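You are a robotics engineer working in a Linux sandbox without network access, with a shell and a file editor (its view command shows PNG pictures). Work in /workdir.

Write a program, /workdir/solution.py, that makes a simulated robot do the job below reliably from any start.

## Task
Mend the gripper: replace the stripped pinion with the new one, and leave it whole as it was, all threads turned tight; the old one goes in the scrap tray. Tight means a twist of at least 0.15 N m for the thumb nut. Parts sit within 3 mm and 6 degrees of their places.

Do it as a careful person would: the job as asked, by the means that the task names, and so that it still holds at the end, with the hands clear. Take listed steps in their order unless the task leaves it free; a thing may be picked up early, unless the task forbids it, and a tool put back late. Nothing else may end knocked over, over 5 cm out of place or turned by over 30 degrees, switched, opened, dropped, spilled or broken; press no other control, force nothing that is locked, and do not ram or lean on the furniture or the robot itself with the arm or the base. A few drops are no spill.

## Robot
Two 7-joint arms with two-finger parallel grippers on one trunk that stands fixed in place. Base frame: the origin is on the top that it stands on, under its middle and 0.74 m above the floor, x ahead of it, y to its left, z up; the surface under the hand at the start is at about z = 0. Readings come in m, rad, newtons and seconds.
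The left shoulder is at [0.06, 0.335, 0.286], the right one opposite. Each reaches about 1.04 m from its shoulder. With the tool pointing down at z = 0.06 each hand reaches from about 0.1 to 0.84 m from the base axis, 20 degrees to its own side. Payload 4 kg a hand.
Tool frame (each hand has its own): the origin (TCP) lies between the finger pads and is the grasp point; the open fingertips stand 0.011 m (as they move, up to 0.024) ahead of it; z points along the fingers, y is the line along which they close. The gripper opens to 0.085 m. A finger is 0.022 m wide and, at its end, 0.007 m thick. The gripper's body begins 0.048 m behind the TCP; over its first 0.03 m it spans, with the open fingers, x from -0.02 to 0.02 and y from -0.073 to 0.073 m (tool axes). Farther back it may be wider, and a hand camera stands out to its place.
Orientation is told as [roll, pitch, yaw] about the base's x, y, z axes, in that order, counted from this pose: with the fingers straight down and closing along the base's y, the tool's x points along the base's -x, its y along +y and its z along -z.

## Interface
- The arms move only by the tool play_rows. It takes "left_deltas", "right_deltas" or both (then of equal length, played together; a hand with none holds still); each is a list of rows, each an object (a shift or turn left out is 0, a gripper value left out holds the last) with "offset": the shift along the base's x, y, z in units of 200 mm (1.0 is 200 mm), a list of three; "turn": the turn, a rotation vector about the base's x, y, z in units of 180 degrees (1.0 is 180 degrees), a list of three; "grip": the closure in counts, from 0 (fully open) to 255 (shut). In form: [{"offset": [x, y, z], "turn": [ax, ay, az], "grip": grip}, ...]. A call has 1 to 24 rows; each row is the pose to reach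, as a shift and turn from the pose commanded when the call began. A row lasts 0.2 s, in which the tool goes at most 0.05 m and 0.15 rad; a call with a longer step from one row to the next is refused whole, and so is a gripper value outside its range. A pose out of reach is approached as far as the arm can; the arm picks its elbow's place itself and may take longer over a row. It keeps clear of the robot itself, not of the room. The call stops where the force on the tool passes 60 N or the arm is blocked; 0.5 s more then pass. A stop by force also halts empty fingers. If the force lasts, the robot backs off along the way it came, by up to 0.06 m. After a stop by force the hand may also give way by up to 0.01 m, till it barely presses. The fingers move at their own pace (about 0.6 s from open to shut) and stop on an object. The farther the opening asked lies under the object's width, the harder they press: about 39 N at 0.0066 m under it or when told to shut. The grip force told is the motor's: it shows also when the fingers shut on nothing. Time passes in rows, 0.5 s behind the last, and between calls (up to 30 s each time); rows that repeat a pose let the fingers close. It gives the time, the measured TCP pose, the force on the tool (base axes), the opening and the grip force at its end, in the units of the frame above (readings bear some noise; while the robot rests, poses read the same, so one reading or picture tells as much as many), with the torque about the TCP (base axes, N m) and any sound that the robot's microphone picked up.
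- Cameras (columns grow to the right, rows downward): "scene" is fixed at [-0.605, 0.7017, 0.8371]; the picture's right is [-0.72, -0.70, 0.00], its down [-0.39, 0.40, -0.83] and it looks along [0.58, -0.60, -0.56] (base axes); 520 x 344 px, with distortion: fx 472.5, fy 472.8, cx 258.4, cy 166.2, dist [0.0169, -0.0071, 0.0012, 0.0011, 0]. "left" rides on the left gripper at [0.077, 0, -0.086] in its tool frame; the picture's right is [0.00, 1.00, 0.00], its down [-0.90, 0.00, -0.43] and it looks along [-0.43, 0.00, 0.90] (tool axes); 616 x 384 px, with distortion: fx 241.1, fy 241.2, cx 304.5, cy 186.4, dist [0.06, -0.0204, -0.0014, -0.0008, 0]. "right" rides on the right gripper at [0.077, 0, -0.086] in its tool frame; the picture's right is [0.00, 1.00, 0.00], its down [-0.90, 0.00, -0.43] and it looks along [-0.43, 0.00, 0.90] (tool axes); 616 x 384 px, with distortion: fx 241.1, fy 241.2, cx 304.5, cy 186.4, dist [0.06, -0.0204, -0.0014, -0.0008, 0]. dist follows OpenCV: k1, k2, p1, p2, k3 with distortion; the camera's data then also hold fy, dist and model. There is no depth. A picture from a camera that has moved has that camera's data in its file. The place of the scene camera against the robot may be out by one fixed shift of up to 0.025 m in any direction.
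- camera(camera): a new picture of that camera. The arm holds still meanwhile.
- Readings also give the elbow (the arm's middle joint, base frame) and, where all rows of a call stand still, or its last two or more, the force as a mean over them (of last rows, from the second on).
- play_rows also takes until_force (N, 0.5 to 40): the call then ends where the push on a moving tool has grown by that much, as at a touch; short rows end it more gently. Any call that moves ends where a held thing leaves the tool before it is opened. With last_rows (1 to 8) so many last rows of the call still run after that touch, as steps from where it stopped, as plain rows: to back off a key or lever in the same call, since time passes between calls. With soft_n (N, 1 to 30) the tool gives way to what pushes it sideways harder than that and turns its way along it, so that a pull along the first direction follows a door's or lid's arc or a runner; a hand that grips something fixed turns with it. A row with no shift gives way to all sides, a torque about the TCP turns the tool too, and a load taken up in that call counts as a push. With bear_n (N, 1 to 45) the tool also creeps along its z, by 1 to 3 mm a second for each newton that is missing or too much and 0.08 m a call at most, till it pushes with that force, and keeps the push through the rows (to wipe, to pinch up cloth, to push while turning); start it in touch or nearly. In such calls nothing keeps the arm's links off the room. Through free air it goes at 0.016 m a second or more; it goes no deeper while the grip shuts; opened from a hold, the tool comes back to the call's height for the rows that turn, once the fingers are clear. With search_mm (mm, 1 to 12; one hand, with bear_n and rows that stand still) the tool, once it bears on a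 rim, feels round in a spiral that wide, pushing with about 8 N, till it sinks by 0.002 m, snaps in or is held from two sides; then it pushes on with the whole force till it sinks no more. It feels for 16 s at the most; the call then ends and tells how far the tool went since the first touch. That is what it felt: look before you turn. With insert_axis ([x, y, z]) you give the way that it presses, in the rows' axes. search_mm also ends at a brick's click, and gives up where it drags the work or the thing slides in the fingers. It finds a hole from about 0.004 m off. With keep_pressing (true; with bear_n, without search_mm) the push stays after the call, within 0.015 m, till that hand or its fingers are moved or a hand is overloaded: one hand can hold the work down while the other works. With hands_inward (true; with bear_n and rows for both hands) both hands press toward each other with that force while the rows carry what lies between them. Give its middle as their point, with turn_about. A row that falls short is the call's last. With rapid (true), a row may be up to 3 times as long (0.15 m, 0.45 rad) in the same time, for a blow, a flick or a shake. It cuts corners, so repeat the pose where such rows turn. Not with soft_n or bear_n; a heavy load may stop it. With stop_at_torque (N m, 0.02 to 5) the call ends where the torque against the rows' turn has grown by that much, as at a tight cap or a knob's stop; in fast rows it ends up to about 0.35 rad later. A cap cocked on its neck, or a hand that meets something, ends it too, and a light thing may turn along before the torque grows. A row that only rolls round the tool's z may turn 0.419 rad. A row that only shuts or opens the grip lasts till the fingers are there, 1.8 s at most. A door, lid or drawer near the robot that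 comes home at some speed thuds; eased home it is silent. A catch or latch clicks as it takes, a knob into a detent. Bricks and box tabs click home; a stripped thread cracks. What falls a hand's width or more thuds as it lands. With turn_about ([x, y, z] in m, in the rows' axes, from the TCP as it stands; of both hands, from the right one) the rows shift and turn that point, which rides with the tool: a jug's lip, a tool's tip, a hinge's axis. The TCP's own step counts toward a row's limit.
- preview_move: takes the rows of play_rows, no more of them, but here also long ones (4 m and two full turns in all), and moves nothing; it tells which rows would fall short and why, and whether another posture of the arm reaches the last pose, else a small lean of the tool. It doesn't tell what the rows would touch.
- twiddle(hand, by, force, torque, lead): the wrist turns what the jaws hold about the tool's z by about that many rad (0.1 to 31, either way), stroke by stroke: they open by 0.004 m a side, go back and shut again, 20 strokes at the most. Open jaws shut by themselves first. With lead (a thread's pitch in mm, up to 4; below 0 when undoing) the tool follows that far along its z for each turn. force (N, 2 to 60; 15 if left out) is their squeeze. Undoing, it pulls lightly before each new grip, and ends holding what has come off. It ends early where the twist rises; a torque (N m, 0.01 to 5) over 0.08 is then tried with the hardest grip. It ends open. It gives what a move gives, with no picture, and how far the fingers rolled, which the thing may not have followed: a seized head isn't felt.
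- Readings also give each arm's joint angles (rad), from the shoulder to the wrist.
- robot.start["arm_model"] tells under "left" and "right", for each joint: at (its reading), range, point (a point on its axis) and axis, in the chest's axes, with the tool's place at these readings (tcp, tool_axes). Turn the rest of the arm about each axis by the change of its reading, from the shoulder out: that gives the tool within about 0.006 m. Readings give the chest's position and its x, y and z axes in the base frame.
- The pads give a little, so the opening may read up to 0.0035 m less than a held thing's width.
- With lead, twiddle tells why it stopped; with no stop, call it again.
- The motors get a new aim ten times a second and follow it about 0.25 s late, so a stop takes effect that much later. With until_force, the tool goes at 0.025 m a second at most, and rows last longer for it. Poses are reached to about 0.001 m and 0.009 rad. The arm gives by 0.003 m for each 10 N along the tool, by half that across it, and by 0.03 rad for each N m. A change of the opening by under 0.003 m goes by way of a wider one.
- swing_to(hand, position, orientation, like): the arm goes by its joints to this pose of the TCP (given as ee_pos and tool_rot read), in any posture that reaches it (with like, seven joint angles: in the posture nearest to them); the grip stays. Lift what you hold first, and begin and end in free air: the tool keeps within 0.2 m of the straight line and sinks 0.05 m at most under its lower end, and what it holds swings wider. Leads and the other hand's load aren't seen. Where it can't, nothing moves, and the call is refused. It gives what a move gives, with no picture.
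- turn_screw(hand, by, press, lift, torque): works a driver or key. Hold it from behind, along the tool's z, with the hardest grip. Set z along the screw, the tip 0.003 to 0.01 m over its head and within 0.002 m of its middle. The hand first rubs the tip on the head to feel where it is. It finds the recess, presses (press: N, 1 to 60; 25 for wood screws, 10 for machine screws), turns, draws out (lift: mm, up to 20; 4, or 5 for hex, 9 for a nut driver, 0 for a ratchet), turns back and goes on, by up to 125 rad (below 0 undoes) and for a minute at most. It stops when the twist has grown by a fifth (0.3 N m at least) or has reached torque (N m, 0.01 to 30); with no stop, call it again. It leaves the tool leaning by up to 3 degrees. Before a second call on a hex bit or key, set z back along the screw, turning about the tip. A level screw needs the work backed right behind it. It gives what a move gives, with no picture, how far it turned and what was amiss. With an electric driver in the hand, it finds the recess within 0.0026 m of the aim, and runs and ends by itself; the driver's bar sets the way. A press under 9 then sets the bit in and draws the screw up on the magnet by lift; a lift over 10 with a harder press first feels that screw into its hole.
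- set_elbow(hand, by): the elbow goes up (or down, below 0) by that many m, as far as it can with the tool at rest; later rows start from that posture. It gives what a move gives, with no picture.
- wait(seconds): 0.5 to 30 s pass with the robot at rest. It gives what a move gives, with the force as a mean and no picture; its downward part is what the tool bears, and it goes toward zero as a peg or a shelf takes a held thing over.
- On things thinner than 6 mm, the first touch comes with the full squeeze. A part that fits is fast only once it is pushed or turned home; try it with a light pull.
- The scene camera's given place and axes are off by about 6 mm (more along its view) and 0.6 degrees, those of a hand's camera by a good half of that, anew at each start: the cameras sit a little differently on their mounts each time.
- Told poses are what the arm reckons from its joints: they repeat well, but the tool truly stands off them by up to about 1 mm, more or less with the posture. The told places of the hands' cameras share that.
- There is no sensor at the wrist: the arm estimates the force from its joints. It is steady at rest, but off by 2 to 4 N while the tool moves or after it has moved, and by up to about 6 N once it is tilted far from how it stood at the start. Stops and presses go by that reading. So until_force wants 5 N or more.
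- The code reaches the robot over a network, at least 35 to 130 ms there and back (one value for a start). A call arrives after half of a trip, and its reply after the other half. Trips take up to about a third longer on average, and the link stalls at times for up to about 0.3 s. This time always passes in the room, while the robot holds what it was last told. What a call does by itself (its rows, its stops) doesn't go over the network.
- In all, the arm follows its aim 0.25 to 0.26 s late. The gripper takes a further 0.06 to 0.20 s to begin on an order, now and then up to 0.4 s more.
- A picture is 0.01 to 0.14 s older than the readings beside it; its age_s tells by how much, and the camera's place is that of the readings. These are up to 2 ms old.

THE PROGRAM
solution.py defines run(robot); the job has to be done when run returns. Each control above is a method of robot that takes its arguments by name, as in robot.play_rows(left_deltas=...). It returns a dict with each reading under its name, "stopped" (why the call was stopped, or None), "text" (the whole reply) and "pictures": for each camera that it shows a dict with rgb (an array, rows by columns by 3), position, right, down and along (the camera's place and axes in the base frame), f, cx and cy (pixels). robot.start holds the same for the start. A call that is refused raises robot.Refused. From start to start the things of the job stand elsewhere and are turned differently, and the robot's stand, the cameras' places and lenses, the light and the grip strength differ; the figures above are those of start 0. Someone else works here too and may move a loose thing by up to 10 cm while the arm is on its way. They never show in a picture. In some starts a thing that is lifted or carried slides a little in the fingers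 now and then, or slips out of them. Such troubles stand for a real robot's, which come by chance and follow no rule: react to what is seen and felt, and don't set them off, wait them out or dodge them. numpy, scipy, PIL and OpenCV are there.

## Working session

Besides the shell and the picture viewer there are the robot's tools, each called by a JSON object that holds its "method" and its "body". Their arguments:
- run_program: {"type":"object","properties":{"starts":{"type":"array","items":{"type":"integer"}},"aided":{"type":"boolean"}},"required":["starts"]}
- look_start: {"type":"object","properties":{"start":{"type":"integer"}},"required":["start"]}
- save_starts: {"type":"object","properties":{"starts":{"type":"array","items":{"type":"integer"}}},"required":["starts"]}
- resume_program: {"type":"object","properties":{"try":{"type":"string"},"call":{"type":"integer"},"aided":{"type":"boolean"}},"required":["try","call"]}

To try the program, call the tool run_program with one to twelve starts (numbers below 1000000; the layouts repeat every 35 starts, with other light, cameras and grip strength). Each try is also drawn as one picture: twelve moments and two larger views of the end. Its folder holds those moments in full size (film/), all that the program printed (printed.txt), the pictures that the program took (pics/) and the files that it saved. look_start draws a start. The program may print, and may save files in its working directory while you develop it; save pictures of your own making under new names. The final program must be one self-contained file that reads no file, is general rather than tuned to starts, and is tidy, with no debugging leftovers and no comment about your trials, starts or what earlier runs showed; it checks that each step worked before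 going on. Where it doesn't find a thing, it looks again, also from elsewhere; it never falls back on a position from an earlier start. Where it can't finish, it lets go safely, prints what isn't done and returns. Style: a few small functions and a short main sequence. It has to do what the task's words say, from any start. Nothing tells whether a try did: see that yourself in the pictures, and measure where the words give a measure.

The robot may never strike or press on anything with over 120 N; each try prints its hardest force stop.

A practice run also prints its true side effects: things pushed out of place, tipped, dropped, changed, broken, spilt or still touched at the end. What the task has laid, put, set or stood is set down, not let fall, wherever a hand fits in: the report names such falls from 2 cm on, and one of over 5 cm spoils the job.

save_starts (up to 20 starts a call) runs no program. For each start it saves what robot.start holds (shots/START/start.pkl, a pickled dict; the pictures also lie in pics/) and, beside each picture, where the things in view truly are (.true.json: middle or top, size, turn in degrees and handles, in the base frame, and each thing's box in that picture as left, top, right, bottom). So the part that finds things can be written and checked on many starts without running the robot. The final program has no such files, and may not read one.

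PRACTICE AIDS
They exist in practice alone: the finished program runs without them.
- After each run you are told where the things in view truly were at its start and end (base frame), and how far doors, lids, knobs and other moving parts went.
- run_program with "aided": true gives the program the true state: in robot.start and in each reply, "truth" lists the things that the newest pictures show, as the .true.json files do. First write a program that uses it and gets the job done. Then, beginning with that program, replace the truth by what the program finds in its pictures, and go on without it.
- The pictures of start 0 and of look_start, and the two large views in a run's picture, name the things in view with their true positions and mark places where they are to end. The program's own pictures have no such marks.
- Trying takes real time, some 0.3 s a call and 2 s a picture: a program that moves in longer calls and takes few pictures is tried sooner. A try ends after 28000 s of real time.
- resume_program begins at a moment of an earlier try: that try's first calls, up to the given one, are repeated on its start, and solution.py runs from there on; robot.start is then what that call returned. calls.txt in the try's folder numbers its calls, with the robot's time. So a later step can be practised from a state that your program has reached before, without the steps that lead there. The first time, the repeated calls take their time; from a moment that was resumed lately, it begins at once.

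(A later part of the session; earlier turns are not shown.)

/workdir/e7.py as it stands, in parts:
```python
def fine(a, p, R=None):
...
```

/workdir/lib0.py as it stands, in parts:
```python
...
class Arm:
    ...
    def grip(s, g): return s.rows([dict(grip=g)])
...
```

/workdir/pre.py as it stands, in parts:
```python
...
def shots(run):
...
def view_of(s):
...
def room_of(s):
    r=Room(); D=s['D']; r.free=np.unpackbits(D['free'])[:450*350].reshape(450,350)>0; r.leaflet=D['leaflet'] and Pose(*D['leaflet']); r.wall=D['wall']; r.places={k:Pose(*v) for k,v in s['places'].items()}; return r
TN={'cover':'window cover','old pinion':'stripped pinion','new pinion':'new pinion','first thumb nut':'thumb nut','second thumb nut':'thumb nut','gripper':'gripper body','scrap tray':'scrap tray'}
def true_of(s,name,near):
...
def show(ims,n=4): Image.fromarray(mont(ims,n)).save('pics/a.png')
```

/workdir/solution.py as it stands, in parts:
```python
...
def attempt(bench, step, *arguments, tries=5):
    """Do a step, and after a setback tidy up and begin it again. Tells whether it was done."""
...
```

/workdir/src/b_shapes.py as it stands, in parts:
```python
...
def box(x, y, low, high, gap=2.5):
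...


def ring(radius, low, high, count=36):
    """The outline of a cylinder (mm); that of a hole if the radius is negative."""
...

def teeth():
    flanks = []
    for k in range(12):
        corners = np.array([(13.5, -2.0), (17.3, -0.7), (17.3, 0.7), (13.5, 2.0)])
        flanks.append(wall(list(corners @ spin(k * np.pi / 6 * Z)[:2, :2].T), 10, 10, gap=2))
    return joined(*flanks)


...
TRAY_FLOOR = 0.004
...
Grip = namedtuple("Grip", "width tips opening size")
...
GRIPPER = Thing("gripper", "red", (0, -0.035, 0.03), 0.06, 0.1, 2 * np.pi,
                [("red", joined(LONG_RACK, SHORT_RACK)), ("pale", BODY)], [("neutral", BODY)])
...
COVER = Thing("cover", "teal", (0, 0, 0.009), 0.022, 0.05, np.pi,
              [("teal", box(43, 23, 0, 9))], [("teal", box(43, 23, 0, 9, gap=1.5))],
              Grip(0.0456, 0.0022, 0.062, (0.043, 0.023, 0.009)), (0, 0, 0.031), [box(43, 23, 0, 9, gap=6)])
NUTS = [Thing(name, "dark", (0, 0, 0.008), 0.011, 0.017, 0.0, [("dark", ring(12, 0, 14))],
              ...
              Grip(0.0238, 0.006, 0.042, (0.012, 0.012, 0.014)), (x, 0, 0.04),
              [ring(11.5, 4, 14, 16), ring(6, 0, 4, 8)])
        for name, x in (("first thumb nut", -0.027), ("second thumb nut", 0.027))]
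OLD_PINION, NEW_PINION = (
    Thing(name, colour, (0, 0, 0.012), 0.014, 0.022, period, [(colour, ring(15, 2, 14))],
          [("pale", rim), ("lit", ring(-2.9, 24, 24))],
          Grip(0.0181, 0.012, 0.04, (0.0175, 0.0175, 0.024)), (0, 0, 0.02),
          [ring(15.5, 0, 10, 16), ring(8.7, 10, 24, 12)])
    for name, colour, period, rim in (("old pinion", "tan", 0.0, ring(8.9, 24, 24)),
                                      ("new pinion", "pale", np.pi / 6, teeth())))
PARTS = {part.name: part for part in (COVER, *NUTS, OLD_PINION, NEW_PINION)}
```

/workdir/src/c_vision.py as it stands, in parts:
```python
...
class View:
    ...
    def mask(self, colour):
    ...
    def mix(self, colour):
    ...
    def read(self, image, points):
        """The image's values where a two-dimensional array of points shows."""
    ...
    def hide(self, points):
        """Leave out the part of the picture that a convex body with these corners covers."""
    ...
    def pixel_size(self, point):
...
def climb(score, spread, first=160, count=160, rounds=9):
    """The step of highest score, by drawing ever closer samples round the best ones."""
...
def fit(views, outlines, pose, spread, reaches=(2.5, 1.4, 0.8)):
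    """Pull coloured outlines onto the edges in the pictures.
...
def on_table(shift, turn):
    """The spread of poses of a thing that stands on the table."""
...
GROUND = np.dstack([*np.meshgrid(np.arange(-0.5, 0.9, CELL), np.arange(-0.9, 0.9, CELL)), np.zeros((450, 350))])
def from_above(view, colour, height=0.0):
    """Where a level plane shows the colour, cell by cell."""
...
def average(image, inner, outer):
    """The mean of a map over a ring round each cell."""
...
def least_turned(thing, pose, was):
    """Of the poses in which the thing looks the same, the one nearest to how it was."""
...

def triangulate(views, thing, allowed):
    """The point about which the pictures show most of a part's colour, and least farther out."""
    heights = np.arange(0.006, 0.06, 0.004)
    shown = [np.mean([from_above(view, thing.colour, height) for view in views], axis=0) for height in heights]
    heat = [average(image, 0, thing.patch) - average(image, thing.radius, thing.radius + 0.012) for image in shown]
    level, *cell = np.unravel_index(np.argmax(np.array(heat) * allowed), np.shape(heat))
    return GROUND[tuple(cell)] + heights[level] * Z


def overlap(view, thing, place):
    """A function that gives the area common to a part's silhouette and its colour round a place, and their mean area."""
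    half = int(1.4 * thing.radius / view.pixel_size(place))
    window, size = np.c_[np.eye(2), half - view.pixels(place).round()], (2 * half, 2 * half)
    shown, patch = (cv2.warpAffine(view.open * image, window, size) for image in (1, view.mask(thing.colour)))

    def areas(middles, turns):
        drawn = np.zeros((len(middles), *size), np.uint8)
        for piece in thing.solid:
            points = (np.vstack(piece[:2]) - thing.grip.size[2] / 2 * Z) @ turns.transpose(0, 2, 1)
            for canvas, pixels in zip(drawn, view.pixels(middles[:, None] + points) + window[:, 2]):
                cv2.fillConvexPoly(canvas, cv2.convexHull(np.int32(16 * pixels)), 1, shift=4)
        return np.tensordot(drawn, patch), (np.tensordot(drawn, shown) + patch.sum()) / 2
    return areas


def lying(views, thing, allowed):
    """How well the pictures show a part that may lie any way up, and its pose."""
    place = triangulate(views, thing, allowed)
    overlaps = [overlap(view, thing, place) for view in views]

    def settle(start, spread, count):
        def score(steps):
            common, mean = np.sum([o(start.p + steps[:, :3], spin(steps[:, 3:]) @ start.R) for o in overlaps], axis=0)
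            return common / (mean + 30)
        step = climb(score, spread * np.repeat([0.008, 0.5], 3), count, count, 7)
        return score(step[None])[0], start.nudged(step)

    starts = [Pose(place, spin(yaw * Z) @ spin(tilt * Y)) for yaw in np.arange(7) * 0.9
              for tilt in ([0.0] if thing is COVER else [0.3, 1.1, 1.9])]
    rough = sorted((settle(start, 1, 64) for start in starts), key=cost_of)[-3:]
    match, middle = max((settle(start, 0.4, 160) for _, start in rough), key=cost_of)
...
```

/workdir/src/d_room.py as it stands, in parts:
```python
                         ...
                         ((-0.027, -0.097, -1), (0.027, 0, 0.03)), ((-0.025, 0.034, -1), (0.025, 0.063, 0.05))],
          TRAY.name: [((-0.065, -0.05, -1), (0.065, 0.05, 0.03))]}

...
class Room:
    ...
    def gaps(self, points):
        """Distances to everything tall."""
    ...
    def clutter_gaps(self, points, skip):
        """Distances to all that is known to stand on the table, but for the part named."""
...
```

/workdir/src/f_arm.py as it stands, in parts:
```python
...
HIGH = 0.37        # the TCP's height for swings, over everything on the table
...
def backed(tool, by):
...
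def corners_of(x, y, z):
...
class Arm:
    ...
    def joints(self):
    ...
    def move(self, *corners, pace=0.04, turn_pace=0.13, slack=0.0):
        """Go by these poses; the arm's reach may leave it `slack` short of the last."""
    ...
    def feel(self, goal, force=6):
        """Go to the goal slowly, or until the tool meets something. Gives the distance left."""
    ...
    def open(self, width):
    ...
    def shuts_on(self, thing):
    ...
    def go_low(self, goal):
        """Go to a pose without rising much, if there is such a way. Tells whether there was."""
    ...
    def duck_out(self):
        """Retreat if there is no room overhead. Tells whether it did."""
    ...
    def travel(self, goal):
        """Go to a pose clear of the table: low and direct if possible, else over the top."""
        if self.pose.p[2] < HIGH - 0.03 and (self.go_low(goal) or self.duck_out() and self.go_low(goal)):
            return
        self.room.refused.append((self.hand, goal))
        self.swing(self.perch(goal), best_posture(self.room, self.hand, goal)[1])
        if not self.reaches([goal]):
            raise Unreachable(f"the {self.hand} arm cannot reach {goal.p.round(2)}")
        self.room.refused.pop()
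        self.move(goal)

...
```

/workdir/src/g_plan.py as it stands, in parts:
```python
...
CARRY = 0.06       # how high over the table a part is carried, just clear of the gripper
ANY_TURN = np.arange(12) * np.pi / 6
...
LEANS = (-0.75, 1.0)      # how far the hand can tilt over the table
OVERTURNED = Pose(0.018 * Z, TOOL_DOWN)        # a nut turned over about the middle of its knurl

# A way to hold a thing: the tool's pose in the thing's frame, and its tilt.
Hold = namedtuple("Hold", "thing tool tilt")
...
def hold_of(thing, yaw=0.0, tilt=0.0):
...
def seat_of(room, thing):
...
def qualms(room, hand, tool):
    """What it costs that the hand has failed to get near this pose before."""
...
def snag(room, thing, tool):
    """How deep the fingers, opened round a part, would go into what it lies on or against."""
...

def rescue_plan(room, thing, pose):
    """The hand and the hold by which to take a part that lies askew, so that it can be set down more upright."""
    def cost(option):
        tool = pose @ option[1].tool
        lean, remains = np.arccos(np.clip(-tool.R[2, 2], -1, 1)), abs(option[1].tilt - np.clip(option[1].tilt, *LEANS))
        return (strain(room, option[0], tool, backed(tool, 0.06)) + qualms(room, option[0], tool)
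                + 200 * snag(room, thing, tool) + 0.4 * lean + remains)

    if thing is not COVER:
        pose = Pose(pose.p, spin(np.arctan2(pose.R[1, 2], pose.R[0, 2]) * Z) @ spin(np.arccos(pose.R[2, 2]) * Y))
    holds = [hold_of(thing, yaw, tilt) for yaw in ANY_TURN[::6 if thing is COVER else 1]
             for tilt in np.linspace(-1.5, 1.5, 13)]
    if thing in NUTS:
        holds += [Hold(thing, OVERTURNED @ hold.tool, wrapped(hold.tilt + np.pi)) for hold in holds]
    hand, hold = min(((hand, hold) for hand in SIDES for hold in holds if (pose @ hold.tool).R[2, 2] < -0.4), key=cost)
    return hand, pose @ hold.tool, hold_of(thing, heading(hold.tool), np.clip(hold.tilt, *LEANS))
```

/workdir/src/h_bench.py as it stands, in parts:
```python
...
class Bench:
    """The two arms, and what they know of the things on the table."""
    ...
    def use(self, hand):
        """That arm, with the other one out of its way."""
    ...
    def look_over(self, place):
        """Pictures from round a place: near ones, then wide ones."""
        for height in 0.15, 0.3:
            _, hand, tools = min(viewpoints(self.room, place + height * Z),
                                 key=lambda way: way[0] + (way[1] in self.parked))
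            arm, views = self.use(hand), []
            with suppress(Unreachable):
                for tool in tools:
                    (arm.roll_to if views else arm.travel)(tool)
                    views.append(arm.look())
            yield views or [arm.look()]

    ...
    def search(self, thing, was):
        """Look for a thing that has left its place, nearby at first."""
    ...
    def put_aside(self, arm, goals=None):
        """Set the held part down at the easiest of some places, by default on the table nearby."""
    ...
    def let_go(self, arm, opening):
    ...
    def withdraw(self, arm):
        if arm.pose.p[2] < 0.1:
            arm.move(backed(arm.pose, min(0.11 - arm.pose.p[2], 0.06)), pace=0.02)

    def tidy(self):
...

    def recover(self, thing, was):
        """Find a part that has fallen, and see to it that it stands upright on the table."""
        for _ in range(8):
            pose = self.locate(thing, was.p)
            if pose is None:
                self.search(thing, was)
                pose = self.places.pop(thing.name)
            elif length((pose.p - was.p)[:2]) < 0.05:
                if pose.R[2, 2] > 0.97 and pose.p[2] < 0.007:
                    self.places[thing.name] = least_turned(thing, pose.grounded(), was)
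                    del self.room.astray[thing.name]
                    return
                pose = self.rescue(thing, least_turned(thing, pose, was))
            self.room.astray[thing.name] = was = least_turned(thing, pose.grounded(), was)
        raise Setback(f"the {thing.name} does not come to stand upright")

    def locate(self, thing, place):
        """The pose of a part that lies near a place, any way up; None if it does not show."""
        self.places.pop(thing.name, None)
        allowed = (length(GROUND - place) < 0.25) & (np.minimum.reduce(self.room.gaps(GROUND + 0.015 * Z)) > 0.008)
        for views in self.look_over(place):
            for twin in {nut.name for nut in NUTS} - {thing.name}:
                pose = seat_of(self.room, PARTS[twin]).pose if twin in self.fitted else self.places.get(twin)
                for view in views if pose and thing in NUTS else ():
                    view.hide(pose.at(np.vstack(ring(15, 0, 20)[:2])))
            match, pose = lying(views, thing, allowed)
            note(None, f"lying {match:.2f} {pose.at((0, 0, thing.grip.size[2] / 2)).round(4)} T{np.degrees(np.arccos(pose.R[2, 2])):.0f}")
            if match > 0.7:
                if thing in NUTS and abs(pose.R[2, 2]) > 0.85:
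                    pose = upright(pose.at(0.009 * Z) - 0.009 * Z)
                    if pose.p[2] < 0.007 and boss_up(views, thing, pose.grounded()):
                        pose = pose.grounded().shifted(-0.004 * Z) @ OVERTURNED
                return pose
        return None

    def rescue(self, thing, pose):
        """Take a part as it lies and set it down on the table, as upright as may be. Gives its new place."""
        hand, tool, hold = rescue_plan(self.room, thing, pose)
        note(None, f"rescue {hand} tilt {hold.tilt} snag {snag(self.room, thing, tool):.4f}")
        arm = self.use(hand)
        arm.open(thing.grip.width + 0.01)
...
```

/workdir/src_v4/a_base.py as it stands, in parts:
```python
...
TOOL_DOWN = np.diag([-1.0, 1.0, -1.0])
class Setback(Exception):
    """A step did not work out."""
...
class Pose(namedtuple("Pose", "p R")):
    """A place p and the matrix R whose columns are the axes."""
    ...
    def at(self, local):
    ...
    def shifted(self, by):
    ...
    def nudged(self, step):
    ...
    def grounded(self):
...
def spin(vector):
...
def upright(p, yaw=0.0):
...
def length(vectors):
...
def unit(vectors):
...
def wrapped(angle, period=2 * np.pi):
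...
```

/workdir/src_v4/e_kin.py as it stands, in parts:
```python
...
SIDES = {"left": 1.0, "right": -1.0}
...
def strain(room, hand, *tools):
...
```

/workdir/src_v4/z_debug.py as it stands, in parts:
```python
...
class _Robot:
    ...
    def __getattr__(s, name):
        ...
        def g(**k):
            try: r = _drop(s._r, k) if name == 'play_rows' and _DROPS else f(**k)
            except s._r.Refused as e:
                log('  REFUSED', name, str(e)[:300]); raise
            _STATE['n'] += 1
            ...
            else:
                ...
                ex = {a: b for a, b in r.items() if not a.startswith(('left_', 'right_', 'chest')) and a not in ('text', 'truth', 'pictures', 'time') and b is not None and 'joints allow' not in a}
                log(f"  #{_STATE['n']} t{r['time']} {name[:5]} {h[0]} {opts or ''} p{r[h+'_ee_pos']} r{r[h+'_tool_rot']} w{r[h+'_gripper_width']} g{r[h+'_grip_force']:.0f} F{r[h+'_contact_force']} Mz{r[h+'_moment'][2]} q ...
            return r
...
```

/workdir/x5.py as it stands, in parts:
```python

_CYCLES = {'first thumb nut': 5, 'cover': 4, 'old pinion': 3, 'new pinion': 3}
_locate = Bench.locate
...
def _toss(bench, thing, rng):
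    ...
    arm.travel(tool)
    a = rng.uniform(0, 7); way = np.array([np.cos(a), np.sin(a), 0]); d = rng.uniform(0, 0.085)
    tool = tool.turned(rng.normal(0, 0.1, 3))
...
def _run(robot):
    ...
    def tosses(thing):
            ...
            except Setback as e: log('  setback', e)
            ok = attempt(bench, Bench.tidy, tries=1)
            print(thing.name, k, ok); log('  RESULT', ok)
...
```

View /workdir/pics/a.png

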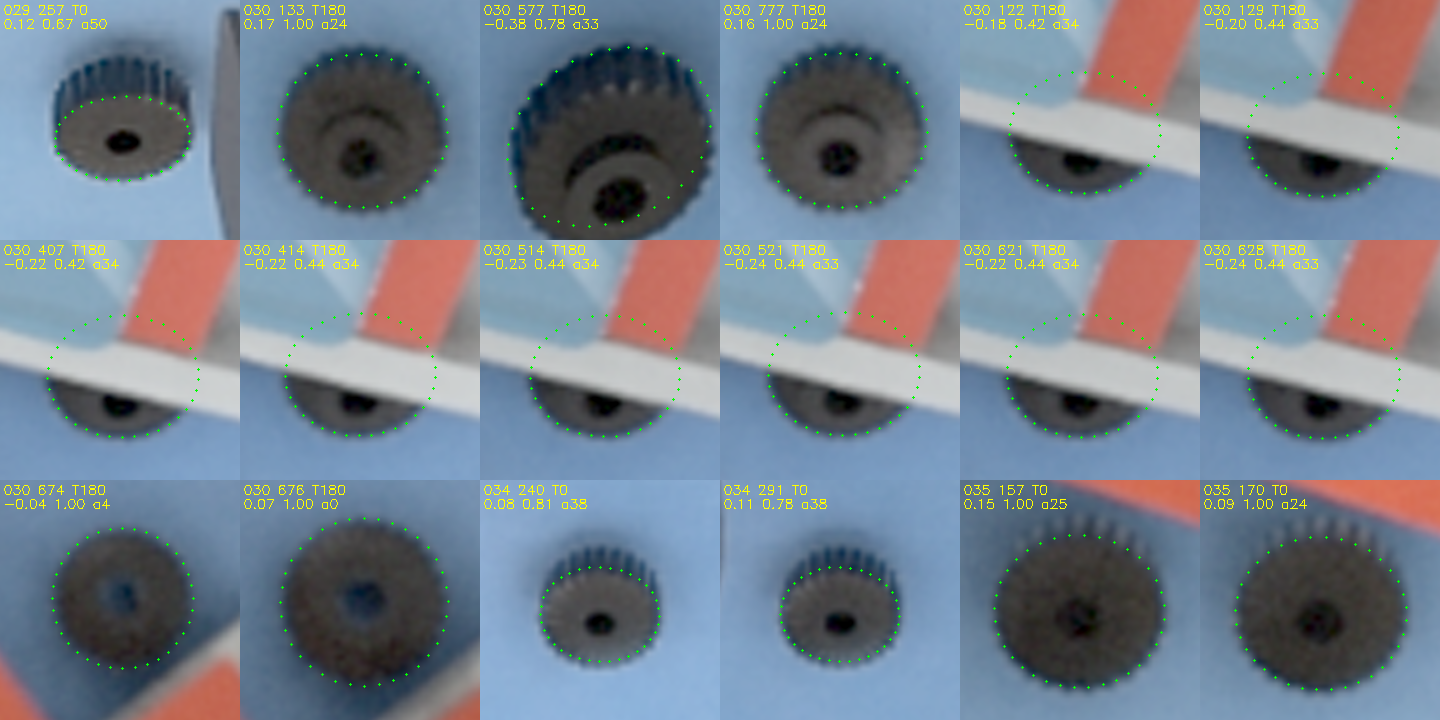

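```bash
cd /workdir && python3 - <<'E'
def sub(f,a,b,n=1):
    s=open(f).read(); assert s.count(a)>=1,(f,a); open(f,'w').write(s.replace(a,b,n))
s=open('src/c_vision.py').read()
i=s.index('def triangulate')
s=s[:i]+'''def triangulate(views, thing, allowed):
    """The point about which the pictures show most of a part's colour, and least farther out."""
    heights = np.arange(0.006, 0.06, 0.004)
    shown = [np.mean([from_above(view, thing.colour, height) for view in views], axis=0) for height in heights]
    heat = [average(image, 0, thing.patch) - average(image, thing.radius, thing.radius + 0.012) for image in shown]
    level, *cell = np.unravel_index(np.argmax(np.array(heat) * allowed), np.shape(heat))
    return GROUND[tuple(cell)] + heights[level] * Z


def boss_shows(view, pose):
    """Whether the wall of a nut's boss shows on top of it, as a dark crescent."""
    pose, share = fit([view], NUTS[0].fine[:1], pose, on_table(0.004, 0))
    ways = spin(np.linspace(-0.8, 0.8, 9)[:, None] * Z) @ unit((view.camera.p - pose.p) * (1, 1, 0))
    arcs = pose.p + np.arange(0.0035, 0.0092, 0.0005)[:, None, None] * ways + 0.016 * Z
    light = view.read(view.mix("lit"), arcs).mean(1)
    return share > 0.7 and np.max(np.minimum(light[:-6], light[6:]) - light[3:-3]) > 0.07


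def standing(views, thing, places):
    """The pose of a round part that stands flat near one of the places, at whatever height; else None."""
    outlines = thing.fine[:1] if thing in NUTS else OLD_PINION.fine
    pose, share = max((fit(views, outlines, upright(place - thing.heart), (0.012, 0.012, 0.016, 0, 0, 0))
                       for place in places), key=lambda result: result[1])
    if share < 0.75:
        return None
    if thing in NUTS and any(boss_shows(view, pose) for view in views):
        return pose @ Pose(0.018 * Z, TOOL_DOWN)
    return pose


def overlap(view, thing, place):
    """A function that gives how much a part's silhouette shares with its colour round a place, and their mean area."""
    half = int(1.4 * thing.radius / view.pixel_size(place))
    window, size = np.c_[np.eye(2), half - view.pixels(place).round()], (2 * half, 2 * half)
    colour = cv2.morphologyEx(view.mask(thing.colour), cv2.MORPH_OPEN, np.ones((3, 3)))
    shown, patch = (cv2.warpAffine(view.open * image, window, size) for image in (1, colour))

    def areas(middles, turns):
        drawn = np.zeros((len(middles), *size), np.uint8)
        for piece in thing.solid:
            points = (piece - thing.grip.size[2] / 2 * Z) @ turns.transpose(0, 2, 1)
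            for canvas, pixels in zip(drawn, view.pixels(middles[:, None] + points) + window[:, 2]):
                cv2.fillConvexPoly(canvas, cv2.convexHull(np.int32(16 * pixels)), 1, shift=4)
        return np.tensordot(drawn, patch), (np.tensordot(drawn, shown) + patch.sum()) / 2
    return areas


def lying(views, thing, place):
    """The pose of a part that lies askew near the place, by its silhouettes; None if they do not match."""
    overlaps = [overlap(view, thing, place) for view in views]

    def settle(start, spread, count):
        def score(steps):
            common, mean = np.sum([o(start.p + steps[:, :3], spin(steps[:, 3:]) @ start.R) for o in overlaps], axis=0)
            return common / (mean + 30)
        step = climb(score, spread * np.repeat([0.008, 0.5], 3), count, count, 7)
        return score(step[None])[0], start.nudged(step)

    starts = [Pose(place, spin(yaw * Z) @ spin(tilt * Y)) for yaw in np.arange(7) * 0.9
              for tilt in ([0.0] if thing is COVER else [0.8, 1.6, 2.5])]
    rough = sorted((settle(start, 1, 64) for start in starts), key=cost_of)[-3:]
    match, middle = max((settle(start, 0.4, 160) for _, start in rough), key=cost_of)
    note(None, f"lying {match:.2f}")
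    return middle.shifted(-thing.grip.size[2] / 2 * middle.R[:, 2]) if match > 0.7 else None


'''
open('src/c_vision.py','w').write(s)

sub('src/b_shapes.py','def teeth():','''def solid(*outlines):
    """The corners of the convex pieces that have these outlines."""
    return [np.vstack([outline.upper, outline.lower]) for outline in outlines]


def teeth():''')
sub('src/b_shapes.py','[box(43, 23, 0, 9, gap=6)])','solid(box(43, 23, 0, 9, gap=6)))')
sub('src/b_shapes.py','[ring(11.5, 4, 14, 16), ring(6, 0, 4, 8)])','solid(ring(11.5, 4, 14, 16), ring(6, 0, 4, 8)))')
sub('src/b_shapes.py','[ring(15.5, 0, 10, 16), ring(8.7, 10, 24, 12)])','solid(ring(15.5, 0, 10, 16), ring(8.7, 10, 24, 12)))')
sub('src/b_shapes.py','PARTS = {','BY_THE_TEETH = Grip(0.0322, 0.002, 0.046, (0.0175, 0.0175, 0.024))\nPARTS = {')
sub('src/d_room.py','''TRAY.name: [((-0.065, -0.05, -1), (0.065, 0.05, 0.03))]}''','''TRAY.name: [((-0.065, -0.05, -1), (0.065, 0.05, TRAY_FLOOR)),
                      *[((x, -0.05, -1), (x + 0.004, 0.05, 0.03)) for x in (-0.065, 0.061)],
                      *[((-0.065, y, -1), (0.065, y + 0.004, 0.03)) for y in (-0.05, 0.046)]]}''')

s=open('src/g_plan.py').read()
i=s.index('def rescue_plan')
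s=s[:i]+'''def any_holds(thing):
    """Holds from all round a part; by a knurl or by teeth they are as good from below."""
    wheel = thing if thing in (COVER, *NUTS) else thing._replace(grip=BY_THE_TEETH)
    overturned = Pose(2 * (wheel.grip.tips + 0.003) * Z, TOOL_DOWN)
    for yaw in ANY_TURN[::6 if thing is COVER else 1]:
        for tilt in np.linspace(-1.5, 1.5, 13):
            yield hold_of(thing, yaw, tilt)
            if thing is not COVER:
                yield Hold(wheel, overturned @ hold_of(wheel, yaw, tilt).tool, wrapped(tilt + np.pi))


def righted(hold):
    """The hold as seen from the table, when the part rests on that as upright as the hand can lean."""
    lean = np.clip(hold.tilt, *LEANS)
    turn = spin((lean - hold.tilt) * hold.tool.R[:, 1])
    points = np.vstack(hold.thing.solid) @ turn.T
    return Hold(hold.thing, Pose(-np.r_[points.mean(0)[:2], points[:, 2].min()], turn) @ hold.tool, lean)


def rescue_plan(room, thing, pose):
    """The hand, its pose and the hold by which to take a part that lies askew, to set it down more upright."""
    def cost(option):
        hand, tool, hold = option
        lean, remains = np.arccos(np.clip(-tool.R[2, 2], -1, 1)), abs(hold.tilt - np.clip(hold.tilt, *LEANS))
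        return (strain(room, hand, tool, backed(tool, 0.06)) + qualms(room, hand, tool)
                + 200 * snag(room, hold.thing, tool) + 0.4 * lean + remains)

    if thing is not COVER:
        pose = Pose(pose.p, spin(np.arctan2(pose.R[1, 2], pose.R[0, 2]) * Z) @ spin(np.arccos(pose.R[2, 2]) * Y))
    options = [(hand, pose @ hold.tool, hold) for hold in any_holds(thing) for hand in SIDES
               if (pose @ hold.tool).R[2, 2] < -0.4]
    if not options:
        raise Setback(f"the {thing.name} cannot be gripped as it lies")
    return min(options, key=cost)


'''
s=s.replace("OVERTURNED = Pose(0.018 * Z, TOOL_DOWN)        # a nut turned over about the middle of its knurl\n","")
open('src/g_plan.py','w').write(s)

s=open('src/h_bench.py').read()
i=s.index('    def recover(')
s=s[:i]+'''    def recover(self, thing, was):
        """Find a part that has fallen, and see to it that it stands upright on the table."""
        for _ in range(8):
            pose = self.locate(thing, was.p)
            if pose is None:
                self.search(thing, was)
                pose = self.places.pop(thing.name)
            elif length((pose.p - was.p)[:2]) < 0.03:
                if pose.R[2, 2] > 0.97 and pose.p[2] < 0.008 and self.room.clutter_gaps(pose.grounded().p, None) > 0:
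                    self.places[thing.name] = least_turned(thing, pose.grounded(), was)
                    del self.room.astray[thing.name]
                    return
                with suppress(Unreachable):
                    pose = self.rescue(thing, least_turned(thing, pose, was))
            self.room.astray[thing.name] = was = least_turned(thing, pose.grounded(), was)
        raise Setback(f"the {thing.name} does not come to stand upright")

    def locate(self, thing, place):
        """The pose of a part that lies near a place, any way up; None if it does not show."""
        self.places.pop(thing.name, None)
        allowed = (length(GROUND - place) < 0.25) & (np.minimum.reduce(self.room.gaps(GROUND + 0.015 * Z)) > 0.008)
        gripper = self.places[GRIPPER.name]
        for views in self.look_over(place):
            for view in views:
                self.hide_twins(view, thing)
            places = [triangulate(views, thing, allowed)]
            if thing is NEW_PINION and length(gripper.p - place) < 0.15:
                places += list(gripper.at(corners_of(np.linspace(-0.06, 0.06, 6), np.linspace(-0.06, 0.03, 5), [0.04])))
            pose = thing is not COVER and standing(views, thing, places) or lying(views, thing, places[0])
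            if pose:
                return pose
        return None

    def hide_twins(self, view, thing):
        """Leave the other nut out of a picture in which one is looked for."""
        for twin in NUTS if thing in NUTS else ():
            pose = seat_of(self.room, twin).pose if twin.name in self.fitted else self.places.get(twin.name)
            if pose:
                view.hide(pose.at(*solid(ring(15, 0, 20))))

    def rescue(self, thing, pose):
        """Take a part as it lies and set it down on the table, as upright as may be. Gives its new place."""
        hand, tool, hold = rescue_plan(self.room, thing, pose)
        note(None, f"rescue {hand} tilt {hold.tilt:.2f} w {hold.thing.grip.width} lean {np.arccos(-tool.R[2, 2]):.2f} snag {snag(self.room, hold.thing, tool):.4f}")
        arm, opening = self.use(hand), hold.thing.grip.width + 0.012
        arm.open(opening)
        arm.travel(backed(tool, 0.03).shifted(0.05 * Z))
        arm.move(backed(tool, 0.03))
        if arm.feel(tool) > 0.001:
            arm.move(backed(arm.pose, 0.001))
        if not arm.shuts_on(hold.thing):
            self.room.refused.append((hand, tool))
            self.let_go(arm, opening)
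            return pose
        arm.held = righted(hold)
        arm.move(arm.pose.shifted((CARRY + 0.015 - pose.p[2] / 2) * Z), pace=0.008)
        self.put_aside(arm)
        return self.places[thing.name]


'''
s=s.replace("for height in 0.15, 0.3:","for height in 0.125, 0.28:")
s=s.replace('''        if arm.pose.p[2] < 0.1:
            arm.move(backed(arm.pose, min(0.11 - arm.pose.p[2], 0.06)), pace=0.02)
''','''        """Draw the hand back from the work, or straight up where there is no room behind it."""
        if arm.pose.p[2] < 0.1:
            goal = backed(arm.pose, min(0.11 - arm.pose.p[2], 0.06))
            arm.move(goal, pace=0.02, slack=0.07)
            if arm.pose.p[2] < goal.p[2] - 0.01:
                arm.move(arm.pose.shifted(0.05 * Z), pace=0.02, slack=0.06)
''')
open('src/h_bench.py','w').write(s)
sub('src/f_arm.py','''        if self.pose.p[2] < HIGH - 0.03 and (self.go_low(goal) or self.duck_out() and self.go_low(goal)):
            return
''','''        arrived = self.pose.p[2] < HIGH - 0.03 and (self.go_low(goal) or self.duck_out() and self.go_low(goal))
        if arrived and abs(self.joints[4]) < 2.4:
            return
''')
sub('src/f_arm.py','''"""Go to a pose clear of the table: low and direct if possible, else over the top."""''','''"""Go to a pose clear of the table: low and direct if that leaves the wrist unflipped, else over the top."""''')
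sub('src/z_debug.py',"q7 {r[h+'_joint angles'][6]}","q {np.round(r[h+'_joint angles'][4:], 1)}")
E
cat > t.py <<'E'
from pre import *
note=lambda *a: print('   ',a[1],end=' ')
import pre; pre.note=note
S=shots('035')
for i,s in enumerate(S):
    L=s.get('locate')
    if L and L['name']!='cover':
        run=[x for x in S if x['run']==s['run']]
        xs=run[L['first']:[id(x) for x in run].index(id(s))+1][:3]
        th=PARTS[L['name']]; room=room_of(s); views=[view_of(x) for x in xs]
        for v in views:
            if th in NUTS: v.hide(seat_of(room,NUTS[1]).pose.at(np.vstack(ring(15,0,20)[:2])))
        ts=[t for x in xs for t in x['truth'] if t['name']==TN[th.name] and 'centre' in t and length(np.array(t['centre'])-seat_of(room,NUTS[1]).pose.p)>.012]
        if not ts: continue
        t=ts[0]; c=np.array(t['centre'])
        allowed=(length(GROUND-L['place'])<.25)&(np.minimum.reduce(room.gaps(GROUND+.015*Z))>.008)
        t0=time.time(); places=[triangulate(views,th,allowed)]
        if th is NEW_PINION: places += list(room.places['gripper'].at(corners_of(np.linspace(-0.06, 0.06, 6), np.linspace(-0.06, 0.03, 5), [0.04])))
        P=standing(views,th,places) or lying(views,th,places[0])
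        print(f"{i} {th.name[:5]} T{t['tilt']} z{c[2]}",P and f"{((P.at((0,0,th.grip.size[2]/2))-c)*1000).round(1)} T{np.degrees(np.arccos(P.R[2,2])):.0f}",f'{time.time()-t0:.1f}s')
def valley(view,pose):
    pose, share = fit([view], NUTS[0].fine[:1], pose, on_table(0.004, 0))
    ways = spin(np.linspace(-0.8, 0.8, 9)[:, None] * Z) @ unit((view.camera.p - pose.p) * (1, 1, 0))
    arcs = pose.p + np.arange(0.0035, 0.0092, 0.0005)[:, None, None] * ways + 0.016 * Z
    light = view.read(view.mix("lit"), arcs).mean(1); ray=view.camera.p-pose.p
    return np.max(np.minimum(light[:-6], light[6:]) - light[3:-3]),share,np.degrees(np.arctan2(length(ray[:2]),ray[2]))
R=[]
for run in ['029','030','031','034','035']:
  for s in shots(run):
    for t in s['truth'] or []:
        if t['name']=='thumb nut' and 'centre' in t and t['centre'][2]<.009 and (t['tilt']>170 or t['tilt']<3) and s['n']<1000:
            c=np.array(t['centre']); d=length(np.array(s['camera'][0])-c)
            if d<.26:
                v=view_of(s); P=upright(c*(1,1,0))
                if v.read(v.open,P.at(NUTS[0].solid[0])[None]).min()<.9 or length(v.pixels(c)-(305,186))>130: continue
                R.append((t['tilt'],d,*valley(v,P)))
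R=np.array(R); R=R[R[:,3]>.7]; np.set_printoptions(precision=3)
for lo,hi in (0.1,.175),(.175,.21),(.21,.26):
  for a0,a1 in (0,14),(14,22),(22,60):
    for up in 0,1:
        r=R[((R[:,0]>90)==up)&(R[:,1]>lo)&(R[:,1]<=hi)&(R[:,4]>a0)&(R[:,4]<=a1)]
        if len(r): print(lo,hi,a0,a1,up,len(r),np.percentile(r[:,2],[0,10,50,90,100]))
E
python3 t.py
```

```text
14 first T0 z0.047 [0.4 0.8 0.1] T0 0.5s
17 first T0 z0.047 [0.2 1.4 0.4] T0 0.5s
    lying 0.85 20 first T90 z0.012 [0.3 2.1 0.6] T79 0.9s
23 first T0 z0.007 [-0.5  0.6 -1.2] T0 0.5s
    lying 0.83 26 first T90 z0.012 [ 0.3 -0.4 -1.2] T90 0.9s
29 first T0 z0.007 [-0.2 -0.  -1.8] T0 0.5s
    lying 0.84 32 first T90 z0.012 [ 0.5  0.3 -2.9] T91 0.9s
35 first T0 z0.007 [-0.8  0.3 -2.3] T0 0.5s
88 first T0 z0.007 [-0.5  0.1 -1.5] T0 0.5s
152 old p T4 z0.043 [ 0.5 -0.  -0.2] T0 0.4s
155 old p T4 z0.043 [ 0.6  0.  -0.7] T0 0.5s
163 new p T0 z0.043 [-0.1 -0.1  0.2] T0 3.7s
166 new p T0 z0.043 [ 0.3  0.2 -0.1] T0 4.4s
172 new p T0 z0.043 [ 0.   0.5 -0.9] T0 3.5s
178 new p T0 z0.043 [ 0.3  0.5 -0.1] T0 3.9s
193 first T0 z0.007 [-1.  -0.6 -3.3] T0 0.4s
196 first T0 z0.007 [-0.  -0.5 -1.6] T0 0.4s
    lying 0.83 199 first T90 z0.012 [-0.9  0.1 -1.2] T91 0.8s
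202 first T0 z0.007 [-0.8  1.   0.8] T0 0.4s
    lying 0.83 205 first T90 z0.012 [-0.5 -0.4 -1.9] T90 0.8s
208 first T0 z0.007 [-0.5  0.5  1.1] T0 0.4s
211 first T0 z0.007 [-1.   1.   0.6] T0 0.4s
    lying 0.85 214 first T90 z0.012 [-1.6  1.6 -0. ] T97 0.8s
246 first T0 z0.037 [ 0.3 -0.6 -1.6] T0 0.4s
249 first T0 z0.037 [-0.4 -0.4 -2. ] T0 0.4s
    lying 0.87 252 first T90 z0.012 [ 0.1 -0.2 -3.8] T88 0.8s
0.1 0.175 0 14 0 3 [-0.015 -0.013 -0.004  0.     0.001]
0.1 0.175 14 22 0 2 [-0.007 -0.006 -0.     0.005  0.006]
0.1 0.175 22 60 0 65 [-0.053 -0.018  0.002  0.018  0.035]
0.1 0.175 22 60 1 12 [-0.035  0.158  0.339  0.412  0.429]
0.175 0.21 0 14 0 4 [-0.01  -0.007  0.003  0.01   0.011]
0.175 0.21 0 14 1 2 [-0.03  -0.03  -0.029 -0.028 -0.028]
0.175 0.21 14 22 0 61 [-0.03  -0.011 -0.     0.018  0.03 ]
0.175 0.21 14 22 1 6 [0.142 0.159 0.192 0.223 0.227]
0.175 0.21 22 60 0 30 [-0.053 -0.021 -0.007  0.011  0.032]
0.21 0.26 0 14 0 9 [-0.016 -0.014 -0.005  0.007  0.009]
0.21 0.26 14 22 0 29 [-0.023 -0.02  -0.005  0.01   0.02 ]
0.21 0.26 22 60 0 116 [-0.109 -0.064 -0.009  0.009  0.07 ]
0.21 0.26 22 60 1 2 [0.068 0.08  0.13  0.179 0.192]
```

```bash
cd /workdir && python3 - <<'E'
def sub(f,a,b,n=1):
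    s=open(f).read(); assert s.count(a)>=1,(f,a); open(f,'w').write(s.replace(a,b,n))
sub('src/h_bench.py','''                with suppress(Unreachable):
                    pose = self.rescue(thing, least_turned(thing, pose, was))
''','''                pose = self.rescue(thing, least_turned(thing, pose, was))
''')
sub('src/h_bench.py','''        arm.travel(backed(tool, 0.03).shifted(0.05 * Z))
''','''        try:
            arm.travel(backed(tool, 0.03).shifted(0.05 * Z))
        except Unreachable:
            return pose
''')
sub('src/c_vision.py','light[3:-3]) > 0.07','light[3:-3]) > 0.08')
sub('x5.py',"ok = attempt(bench, Bench.tidy, tries=1)","ok = attempt(bench, Bench.tidy, tries=2)")
sub('x5.py',"d = rng.uniform(0, 0.085)","d = rng.uniform(0.01, 0.075)")
sub('x5.py',"{'first thumb nut': 5, 'cover': 4, 'old pinion': 3, 'new pinion': 3}","{'first thumb nut': 5, 'cover': 3, 'old pinion': 3, 'new pinion': 3}")
E
cat src/[a-z]_*.py x5.py > solution.py; python3 -m py_compile solution.py
```

```text
(no output)
```

{"method": "run_program", "body": {"starts": [0,18,28,32,3,9], "aided": true}}

```text
start 0: the program ran to its end; ended at 3278 s after 1983 calls; force stops 0; side effects: none; picture: runs/036_start0/film.png
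truly, at the start (base frame, m): gripper body middle [0.207, -0.061, 0.025], turned -78.0 degrees; short rack finger middle [0.151, -0.093, 0.025], turned -78.0 degrees; long rack finger middle [0.162, -0.05, 0.025], turned -78.0 degrees; new pinion middle [0.154, -0.287, 0.012], turned 72.0 degrees; window cover middle [0.2, -0.062, 0.036], turned -78.0 degrees; thumb nut middle [0.195, -0.036, 0.047], turned -78.0 degrees; thumb nut middle [0.206, -0.089, 0.047], turned -78.0 degrees; stripped pinion middle [0.2, -0.062, 0.032], turned -78.0 degrees; scrap tray top [0.02, 0.184, 0.004], turned -87.0 degrees; leaflet middle [0.46, -0.137, 0.133], turned -84.0 degrees; calculator middle [0.483, 0.45, 0.01], turned -98.0 degrees
truly, at the end (base frame, m): gripper body middle [0.206, -0.052, 0.025], turned -80.0 degrees; short rack finger middle [0.15, -0.082, 0.025], turned -80.0 degrees; long rack finger middle [0.162, -0.042, 0.025], turned -80.0 degrees; new pinion middle [0.201, -0.042, 0.038], turned -6.0 degrees; window cover middle [0.293, -0.015, 0.005], turned -59.0 degrees; thumb nut middle [0.235, -0.181, 0.007], turned 162.0 degrees; stripped pinion middle [0.17, -0.196, 0.012], turned -126.0 degrees; scrap tray top [0.02, 0.184, 0.004], turned -87.0 degrees; leaflet middle [0.46, -0.137, 0.133], turned -84.0 degrees; scrap tray middle [0.02, 0.184, 0.015], turned -87.0 degrees
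first thumb nut 0 True
first thumb nut 1 True
Setback: the first thumb nut does not come to stand upright
Setback: the first thumb nut does not come to stand upright
first thumb nut 2 False
cover 0 True
cover 1 True
cover 2 True
old pinion 0 True
Setback: the old pinion slipped out of the fingers
old pinion 1 True
old pinion 2 True
Setback: the new pinion does not come to stand upright
Setback: the new pinion does not come to stand upright
new pinion 0 False
t 3278.4 cpu 415

start 18: the program ran to its end; ended at 4071 s after 2352 calls; force stops 0; side effects: none; picture: runs/036_start18/film.png
truly, at the start (base frame, m): gripper body middle [0.178, -0.168, 0.025], turned -65.0 degrees; short rack finger middle [0.131, -0.211, 0.025], turned -65.0 degrees; long rack finger middle [0.132, -0.168, 0.025], turned -65.0 degrees; new pinion middle [0.208, -0.394, 0.012], turned -127.0 degrees; window cover middle [0.172, -0.171, 0.036], turned -65.0 degrees; thumb nut middle [0.161, -0.146, 0.047], turned -65.0 degrees; thumb nut middle [0.183, -0.195, 0.047], turned -65.0 degrees; stripped pinion middle [0.172, -0.171, 0.032], turned -65.0 degrees; scrap tray top [0.151, 0.077, 0.004], turned -82.0 degrees; leaflet middle [0.47, -0.184, 0.133], turned -84.0 degrees; scrap tray middle [0.151, 0.077, 0.015], turned -82.0 degrees; hex key set middle [0.504, -0.74, 0.014], turned 115.0 degrees
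truly, at the end (base frame, m): gripper body middle [0.141, -0.166, 0.025], turned -82.0 degrees; short rack finger middle [0.084, -0.19, 0.025], turned -86.0 degrees; long rack finger middle [0.098, -0.151, 0.025], turned -82.0 degrees; new pinion middle [0.145, -0.156, 0.039], turned 135.0 degrees; window cover middle [-0.004, -0.148, 0.005], turned -153.0 degrees; thumb nut middle [0.189, -0.121, 0.007], turned -5.0 degrees; thumb nut middle [0.252, -0.275, 0.007], turned 175.0 degrees; stripped pinion middle [0.176, -0.05, 0.012], turned 136.0 degrees; scrap tray top [0.151, 0.077, 0.004], turned -82.0 degrees; scrap tray middle [0.151, 0.077, 0.015], turned -82.0 degrees; leaflet middle [0.47, -0.184, 0.133], turned -84.0 degrees
first thumb nut 0 True
first thumb nut 1 True
first thumb nut 2 True
first thumb nut 3 True
first thumb nut 4 True
cover 0 True
cover 1 True
cover 2 True
old pinion 0 True
old pinion 1 True
old pinion 2 True
Setback: the new pinion does not come to stand upright
Setback: the new pinion does not come to stand upright
new pinion 0 False
t 4070.6 cpu 421

start 28: the program ran to its end; ended at 2257 s after 1411 calls; force stops 0; side effects: gr pinion is still touched; picture: runs/036_start28/film.png
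truly, at the start (base frame, m): gripper body middle [0.16, 0.021, 0.025], turned 119.0 degrees; short rack finger middle [0.204, 0.068, 0.025], turned 119.0 degrees; long rack finger middle [0.206, 0.024, 0.025], turned 119.0 degrees; new pinion middle [0.191, 0.253, 0.012], turned -174.0 degrees; window cover middle [0.166, 0.024, 0.036], turned 119.0 degrees; thumb nut middle [0.179, 0.001, 0.047], turned 119.0 degrees; thumb nut middle [0.153, 0.048, 0.047], turned 119.0 degrees; stripped pinion middle [0.166, 0.024, 0.032], turned 119.0 degrees; scrap tray top [0.036, -0.162, 0.004], turned 100.0 degrees
truly, at the end (base frame, m): gripper body middle [0.159, 0.017, 0.025], turned 125.0 degrees; short rack finger middle [0.197, 0.068, 0.025], turned 126.0 degrees; long rack finger middle [0.206, 0.023, 0.025], turned 123.0 degrees; new pinion middle [0.257, -0.059, 0.02], turned 31.0 degrees; window cover middle [0.301, -0.245, 0.005], turned 94.0 degrees; thumb nut middle [0.299, -0.004, 0.007], turned -80.0 degrees; thumb nut middle [0.22, 0.155, 0.007], turned -25.0 degrees; stripped pinion middle [0.156, 0.172, 0.012], turned -20.0 degrees; scrap tray top [0.036, -0.162, 0.004], turned 100.0 degrees; scrap tray middle [0.036, -0.162, 0.015], turned 100.0 degrees; leaflet middle [-0.168, 0.094, 0.133], turned 93.0 degrees
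first thumb nut 0 True
first thumb nut 1 True
Setback: the first thumb nut does not come to stand upright
first thumb nut 2 True
first thumb nut 3 True
first thumb nut 4 True
cover 0 True
cover 1 True
Setback: something is in the way of the cover
cover 2 True
old pinion 0 True
old pinion 1 True
old pinion 2 True
new pinion 0 True
Setback: something is in the way of the new pinion
Setback: something is in the way of the new pinion
new pinion 1 False
Setback: something is in the way of the new pinion
t 2256.9 cpu 157

start 32: the program ran to its end; ended at 1749 s after 1106 calls; force stops 0; side effects: none; picture: runs/036_start32/film.png
truly, at the start (base frame, m): gripper body middle [0.344, 0.335, 0.025], turned -119.0 degrees; short rack finger middle [0.282, 0.347, 0.025], turned -119.0 degrees; long rack finger middle [0.317, 0.372, 0.025], turned -119.0 degrees; new pinion middle [0.267, 0.208, 0.012], turned 157.0 degrees; window cover middle [0.339, 0.338, 0.036], turned -119.0 degrees; thumb nut middle [0.352, 0.362, 0.047], turned -119.0 degrees; thumb nut middle [0.326, 0.315, 0.047], turned -119.0 degrees; stripped pinion middle [0.339, 0.338, 0.032], turned -119.0 degrees; scrap tray top [0.451, 0.549, 0.004], turned -129.0 degrees; leaflet middle [0.565, 0.184, 0.133], turned -141.0 degrees; scrap tray middle [0.451, 0.549, 0.015], turned -129.0 degrees
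truly, at the end (base frame, m): gripper body middle [0.347, 0.336, 0.025], turned -115.0 degrees; short rack finger middle [0.284, 0.344, 0.025], turned -115.0 degrees; long rack finger middle [0.317, 0.371, 0.025], turned -115.0 degrees; new pinion middle [0.267, 0.208, 0.012], turned 157.0 degrees; window cover middle [0.349, 0.326, 0.047], turned -103.0 degrees; thumb nut middle [0.315, 0.388, 0.037], turned 139.0 degrees; thumb nut middle [0.396, 0.446, 0.007], turned 123.0 degrees; stripped pinion middle [0.341, 0.339, 0.032], turned -116.0 degrees; scrap tray top [0.451, 0.549, 0.004], turned -129.0 degrees; leaflet middle [0.565, 0.184, 0.133], turned -141.0 degrees; scrap tray middle [0.451, 0.549, 0.015], turned -129.0 degrees; hex key set middle [0.186, -0.314, 0.014], turned 70.0 degrees
first thumb nut 0 True
first thumb nut 1 True
first thumb nut 2 True
first thumb nut 3 True
solution.py:1157: RuntimeWarning: invalid value encountered in arccos
  pose = Pose(pose.p, spin(np.arctan2(pose.R[1, 2], pose.R[0, 2]) * Z) @ spin(np.arccos(pose.R[2, 2]) * Y))
Setback: the first thumb nut cannot be gripped as it lies
Setback: the first thumb nut cannot be gripped as it lies
first thumb nut 4 False
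cover 0 True
cover 1 True
Setback: the cover does not come to stand upright
Setback: the cover does not come to stand upright
cover 2 False
t 1749.0 cpu 97

start 3: the program ran to its end; ended at 1364 s after 821 calls; force stops 0; side effects: none; picture: runs/036_start3/film.png
truly, at the start (base frame, m): gripper body middle [0.37, 0.338, 0.025], turned -116.0 degrees; short rack finger middle [0.306, 0.347, 0.025], turned -116.0 degrees; long rack finger middle [0.341, 0.374, 0.025], turned -116.0 degrees; new pinion middle [0.196, 0.199, 0.012], turned 78.0 degrees; window cover middle [0.364, 0.341, 0.036], turned -116.0 degrees; thumb nut middle [0.375, 0.365, 0.047], turned -116.0 degrees; thumb nut middle [0.352, 0.317, 0.047], turned -116.0 degrees; stripped pinion middle [0.364, 0.341, 0.032], turned -116.0 degrees; scrap tray top [0.445, 0.562, 0.004], turned -128.0 degrees; leaflet middle [0.529, 0.172, 0.133], turned -139.0 degrees; scrap tray middle [0.445, 0.562, 0.015], turned -128.0 degrees
truly, at the end (base frame, m): gripper body middle [0.368, 0.337, 0.025], turned -114.0 degrees; short rack finger middle [0.305, 0.344, 0.025], turned -114.0 degrees; long rack finger middle [0.338, 0.371, 0.025], turned -114.0 degrees; new pinion middle [0.196, 0.199, 0.012], turned 78.0 degrees; window cover middle [0.37, 0.327, 0.047], turned -113.0 degrees; thumb nut middle [0.404, 0.464, 0.007], turned -130.0 degrees; thumb nut middle [0.445, 0.428, 0.007], turned 124.0 degrees; stripped pinion middle [0.362, 0.339, 0.032], turned -114.0 degrees; scrap tray top [0.445, 0.562, 0.004], turned -128.0 degrees; leaflet middle [0.529, 0.172, 0.133], turned -139.0 degrees; scrap tray middle [0.445, 0.562, 0.015], turned -128.0 degrees; hex key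 set middle [0.186, -0.314, 0.014], turned 70.0 degrees
first thumb nut 0 True
first thumb nut 1 True
solution.py:1157: RuntimeWarning: invalid value encountered in arccos
  pose = Pose(pose.p, spin(np.arctan2(pose.R[1, 2], pose.R[0, 2]) * Z) @ spin(np.arccos(pose.R[2, 2]) * Y))
Setback: the first thumb nut cannot be gripped as it lies
Setback: the first thumb nut cannot be gripped as it lies
first thumb nut 2 False
Setback: the cover does not come to stand upright
Setback: the cover does not come to stand upright
cover 0 False
t 1363.8 cpu 66

start 9: the program ran to its end; ended at 3536 s after 2147 calls; force stops 0; side effects: none; picture: runs/036_start9/film.png
truly, at the start (base frame, m): gripper body middle [0.208, -0.223, 0.025], turned -112.0 degrees; short rack finger middle [0.145, -0.218, 0.025], turned -112.0 degrees; long rack finger middle [0.177, -0.189, 0.025], turned -112.0 degrees; new pinion middle [-0.05, -0.495, 0.012], turned 118.0 degrees; window cover middle [0.202, -0.221, 0.036], turned -112.0 degrees; thumb nut middle [0.213, -0.196, 0.047], turned -112.0 degrees; thumb nut middle [0.192, -0.246, 0.047], turned -112.0 degrees; stripped pinion middle [0.202, -0.221, 0.032], turned -112.0 degrees; scrap tray top [0.17, 0.008, 0.004], turned -93.0 degrees; leaflet middle [0.44, -0.414, 0.133], turned -93.0 degrees; scrap tray middle [0.17, 0.008, 0.015], turned -93.0 degrees
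truly, at the end (base frame, m): gripper body middle [0.275, -0.244, 0.025], turned -108.0 degrees; short rack finger middle [0.213, -0.238, 0.025], turned -108.0 degrees; long rack finger middle [0.241, -0.217, 0.025], turned -108.0 degrees; new pinion middle [0.281, -0.023, 0.012], turned -35.0 degrees; window cover middle [0.38, -0.084, 0.005], turned -82.0 degrees; thumb nut middle [0.27, -0.099, 0.007], turned 55.0 degrees; thumb nut middle [0.27, -0.328, 0.007], turned 130.0 degrees; stripped pinion middle [0.155, -0.133, 0.012], turned 81.0 degrees; scrap tray top [0.17, 0.008, 0.004], turned -93.0 degrees; scrap tray middle [0.17, 0.008, 0.015], turned -93.0 degrees; calculator middle [0.484, 0.25, 0.01], turned -98.0 degrees; leaflet middle [0.447, -0.413, 0.133], turned -94.0 degrees
truly, parts that move: stapler arm turns from 0 (shut) to 9 (open) degrees: -0 at the start, -0 to -0 on the way, -0 at the end
first thumb nut 0 True
first thumb nut 1 True
first thumb nut 2 True
first thumb nut 3 True
first thumb nut 4 True
cover 0 True
cover 1 True
Setback: the cover does not come to stand upright
cover 2 True
old pinion 0 True
old pinion 1 True
old pinion 2 True
new pinion 0 True
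Setback: the new pinion does not come to stand upright
Setback: swing_to was refused: it found no way there; nothing moved
new pinion 1 False
t 3535.7 cpu 351
```

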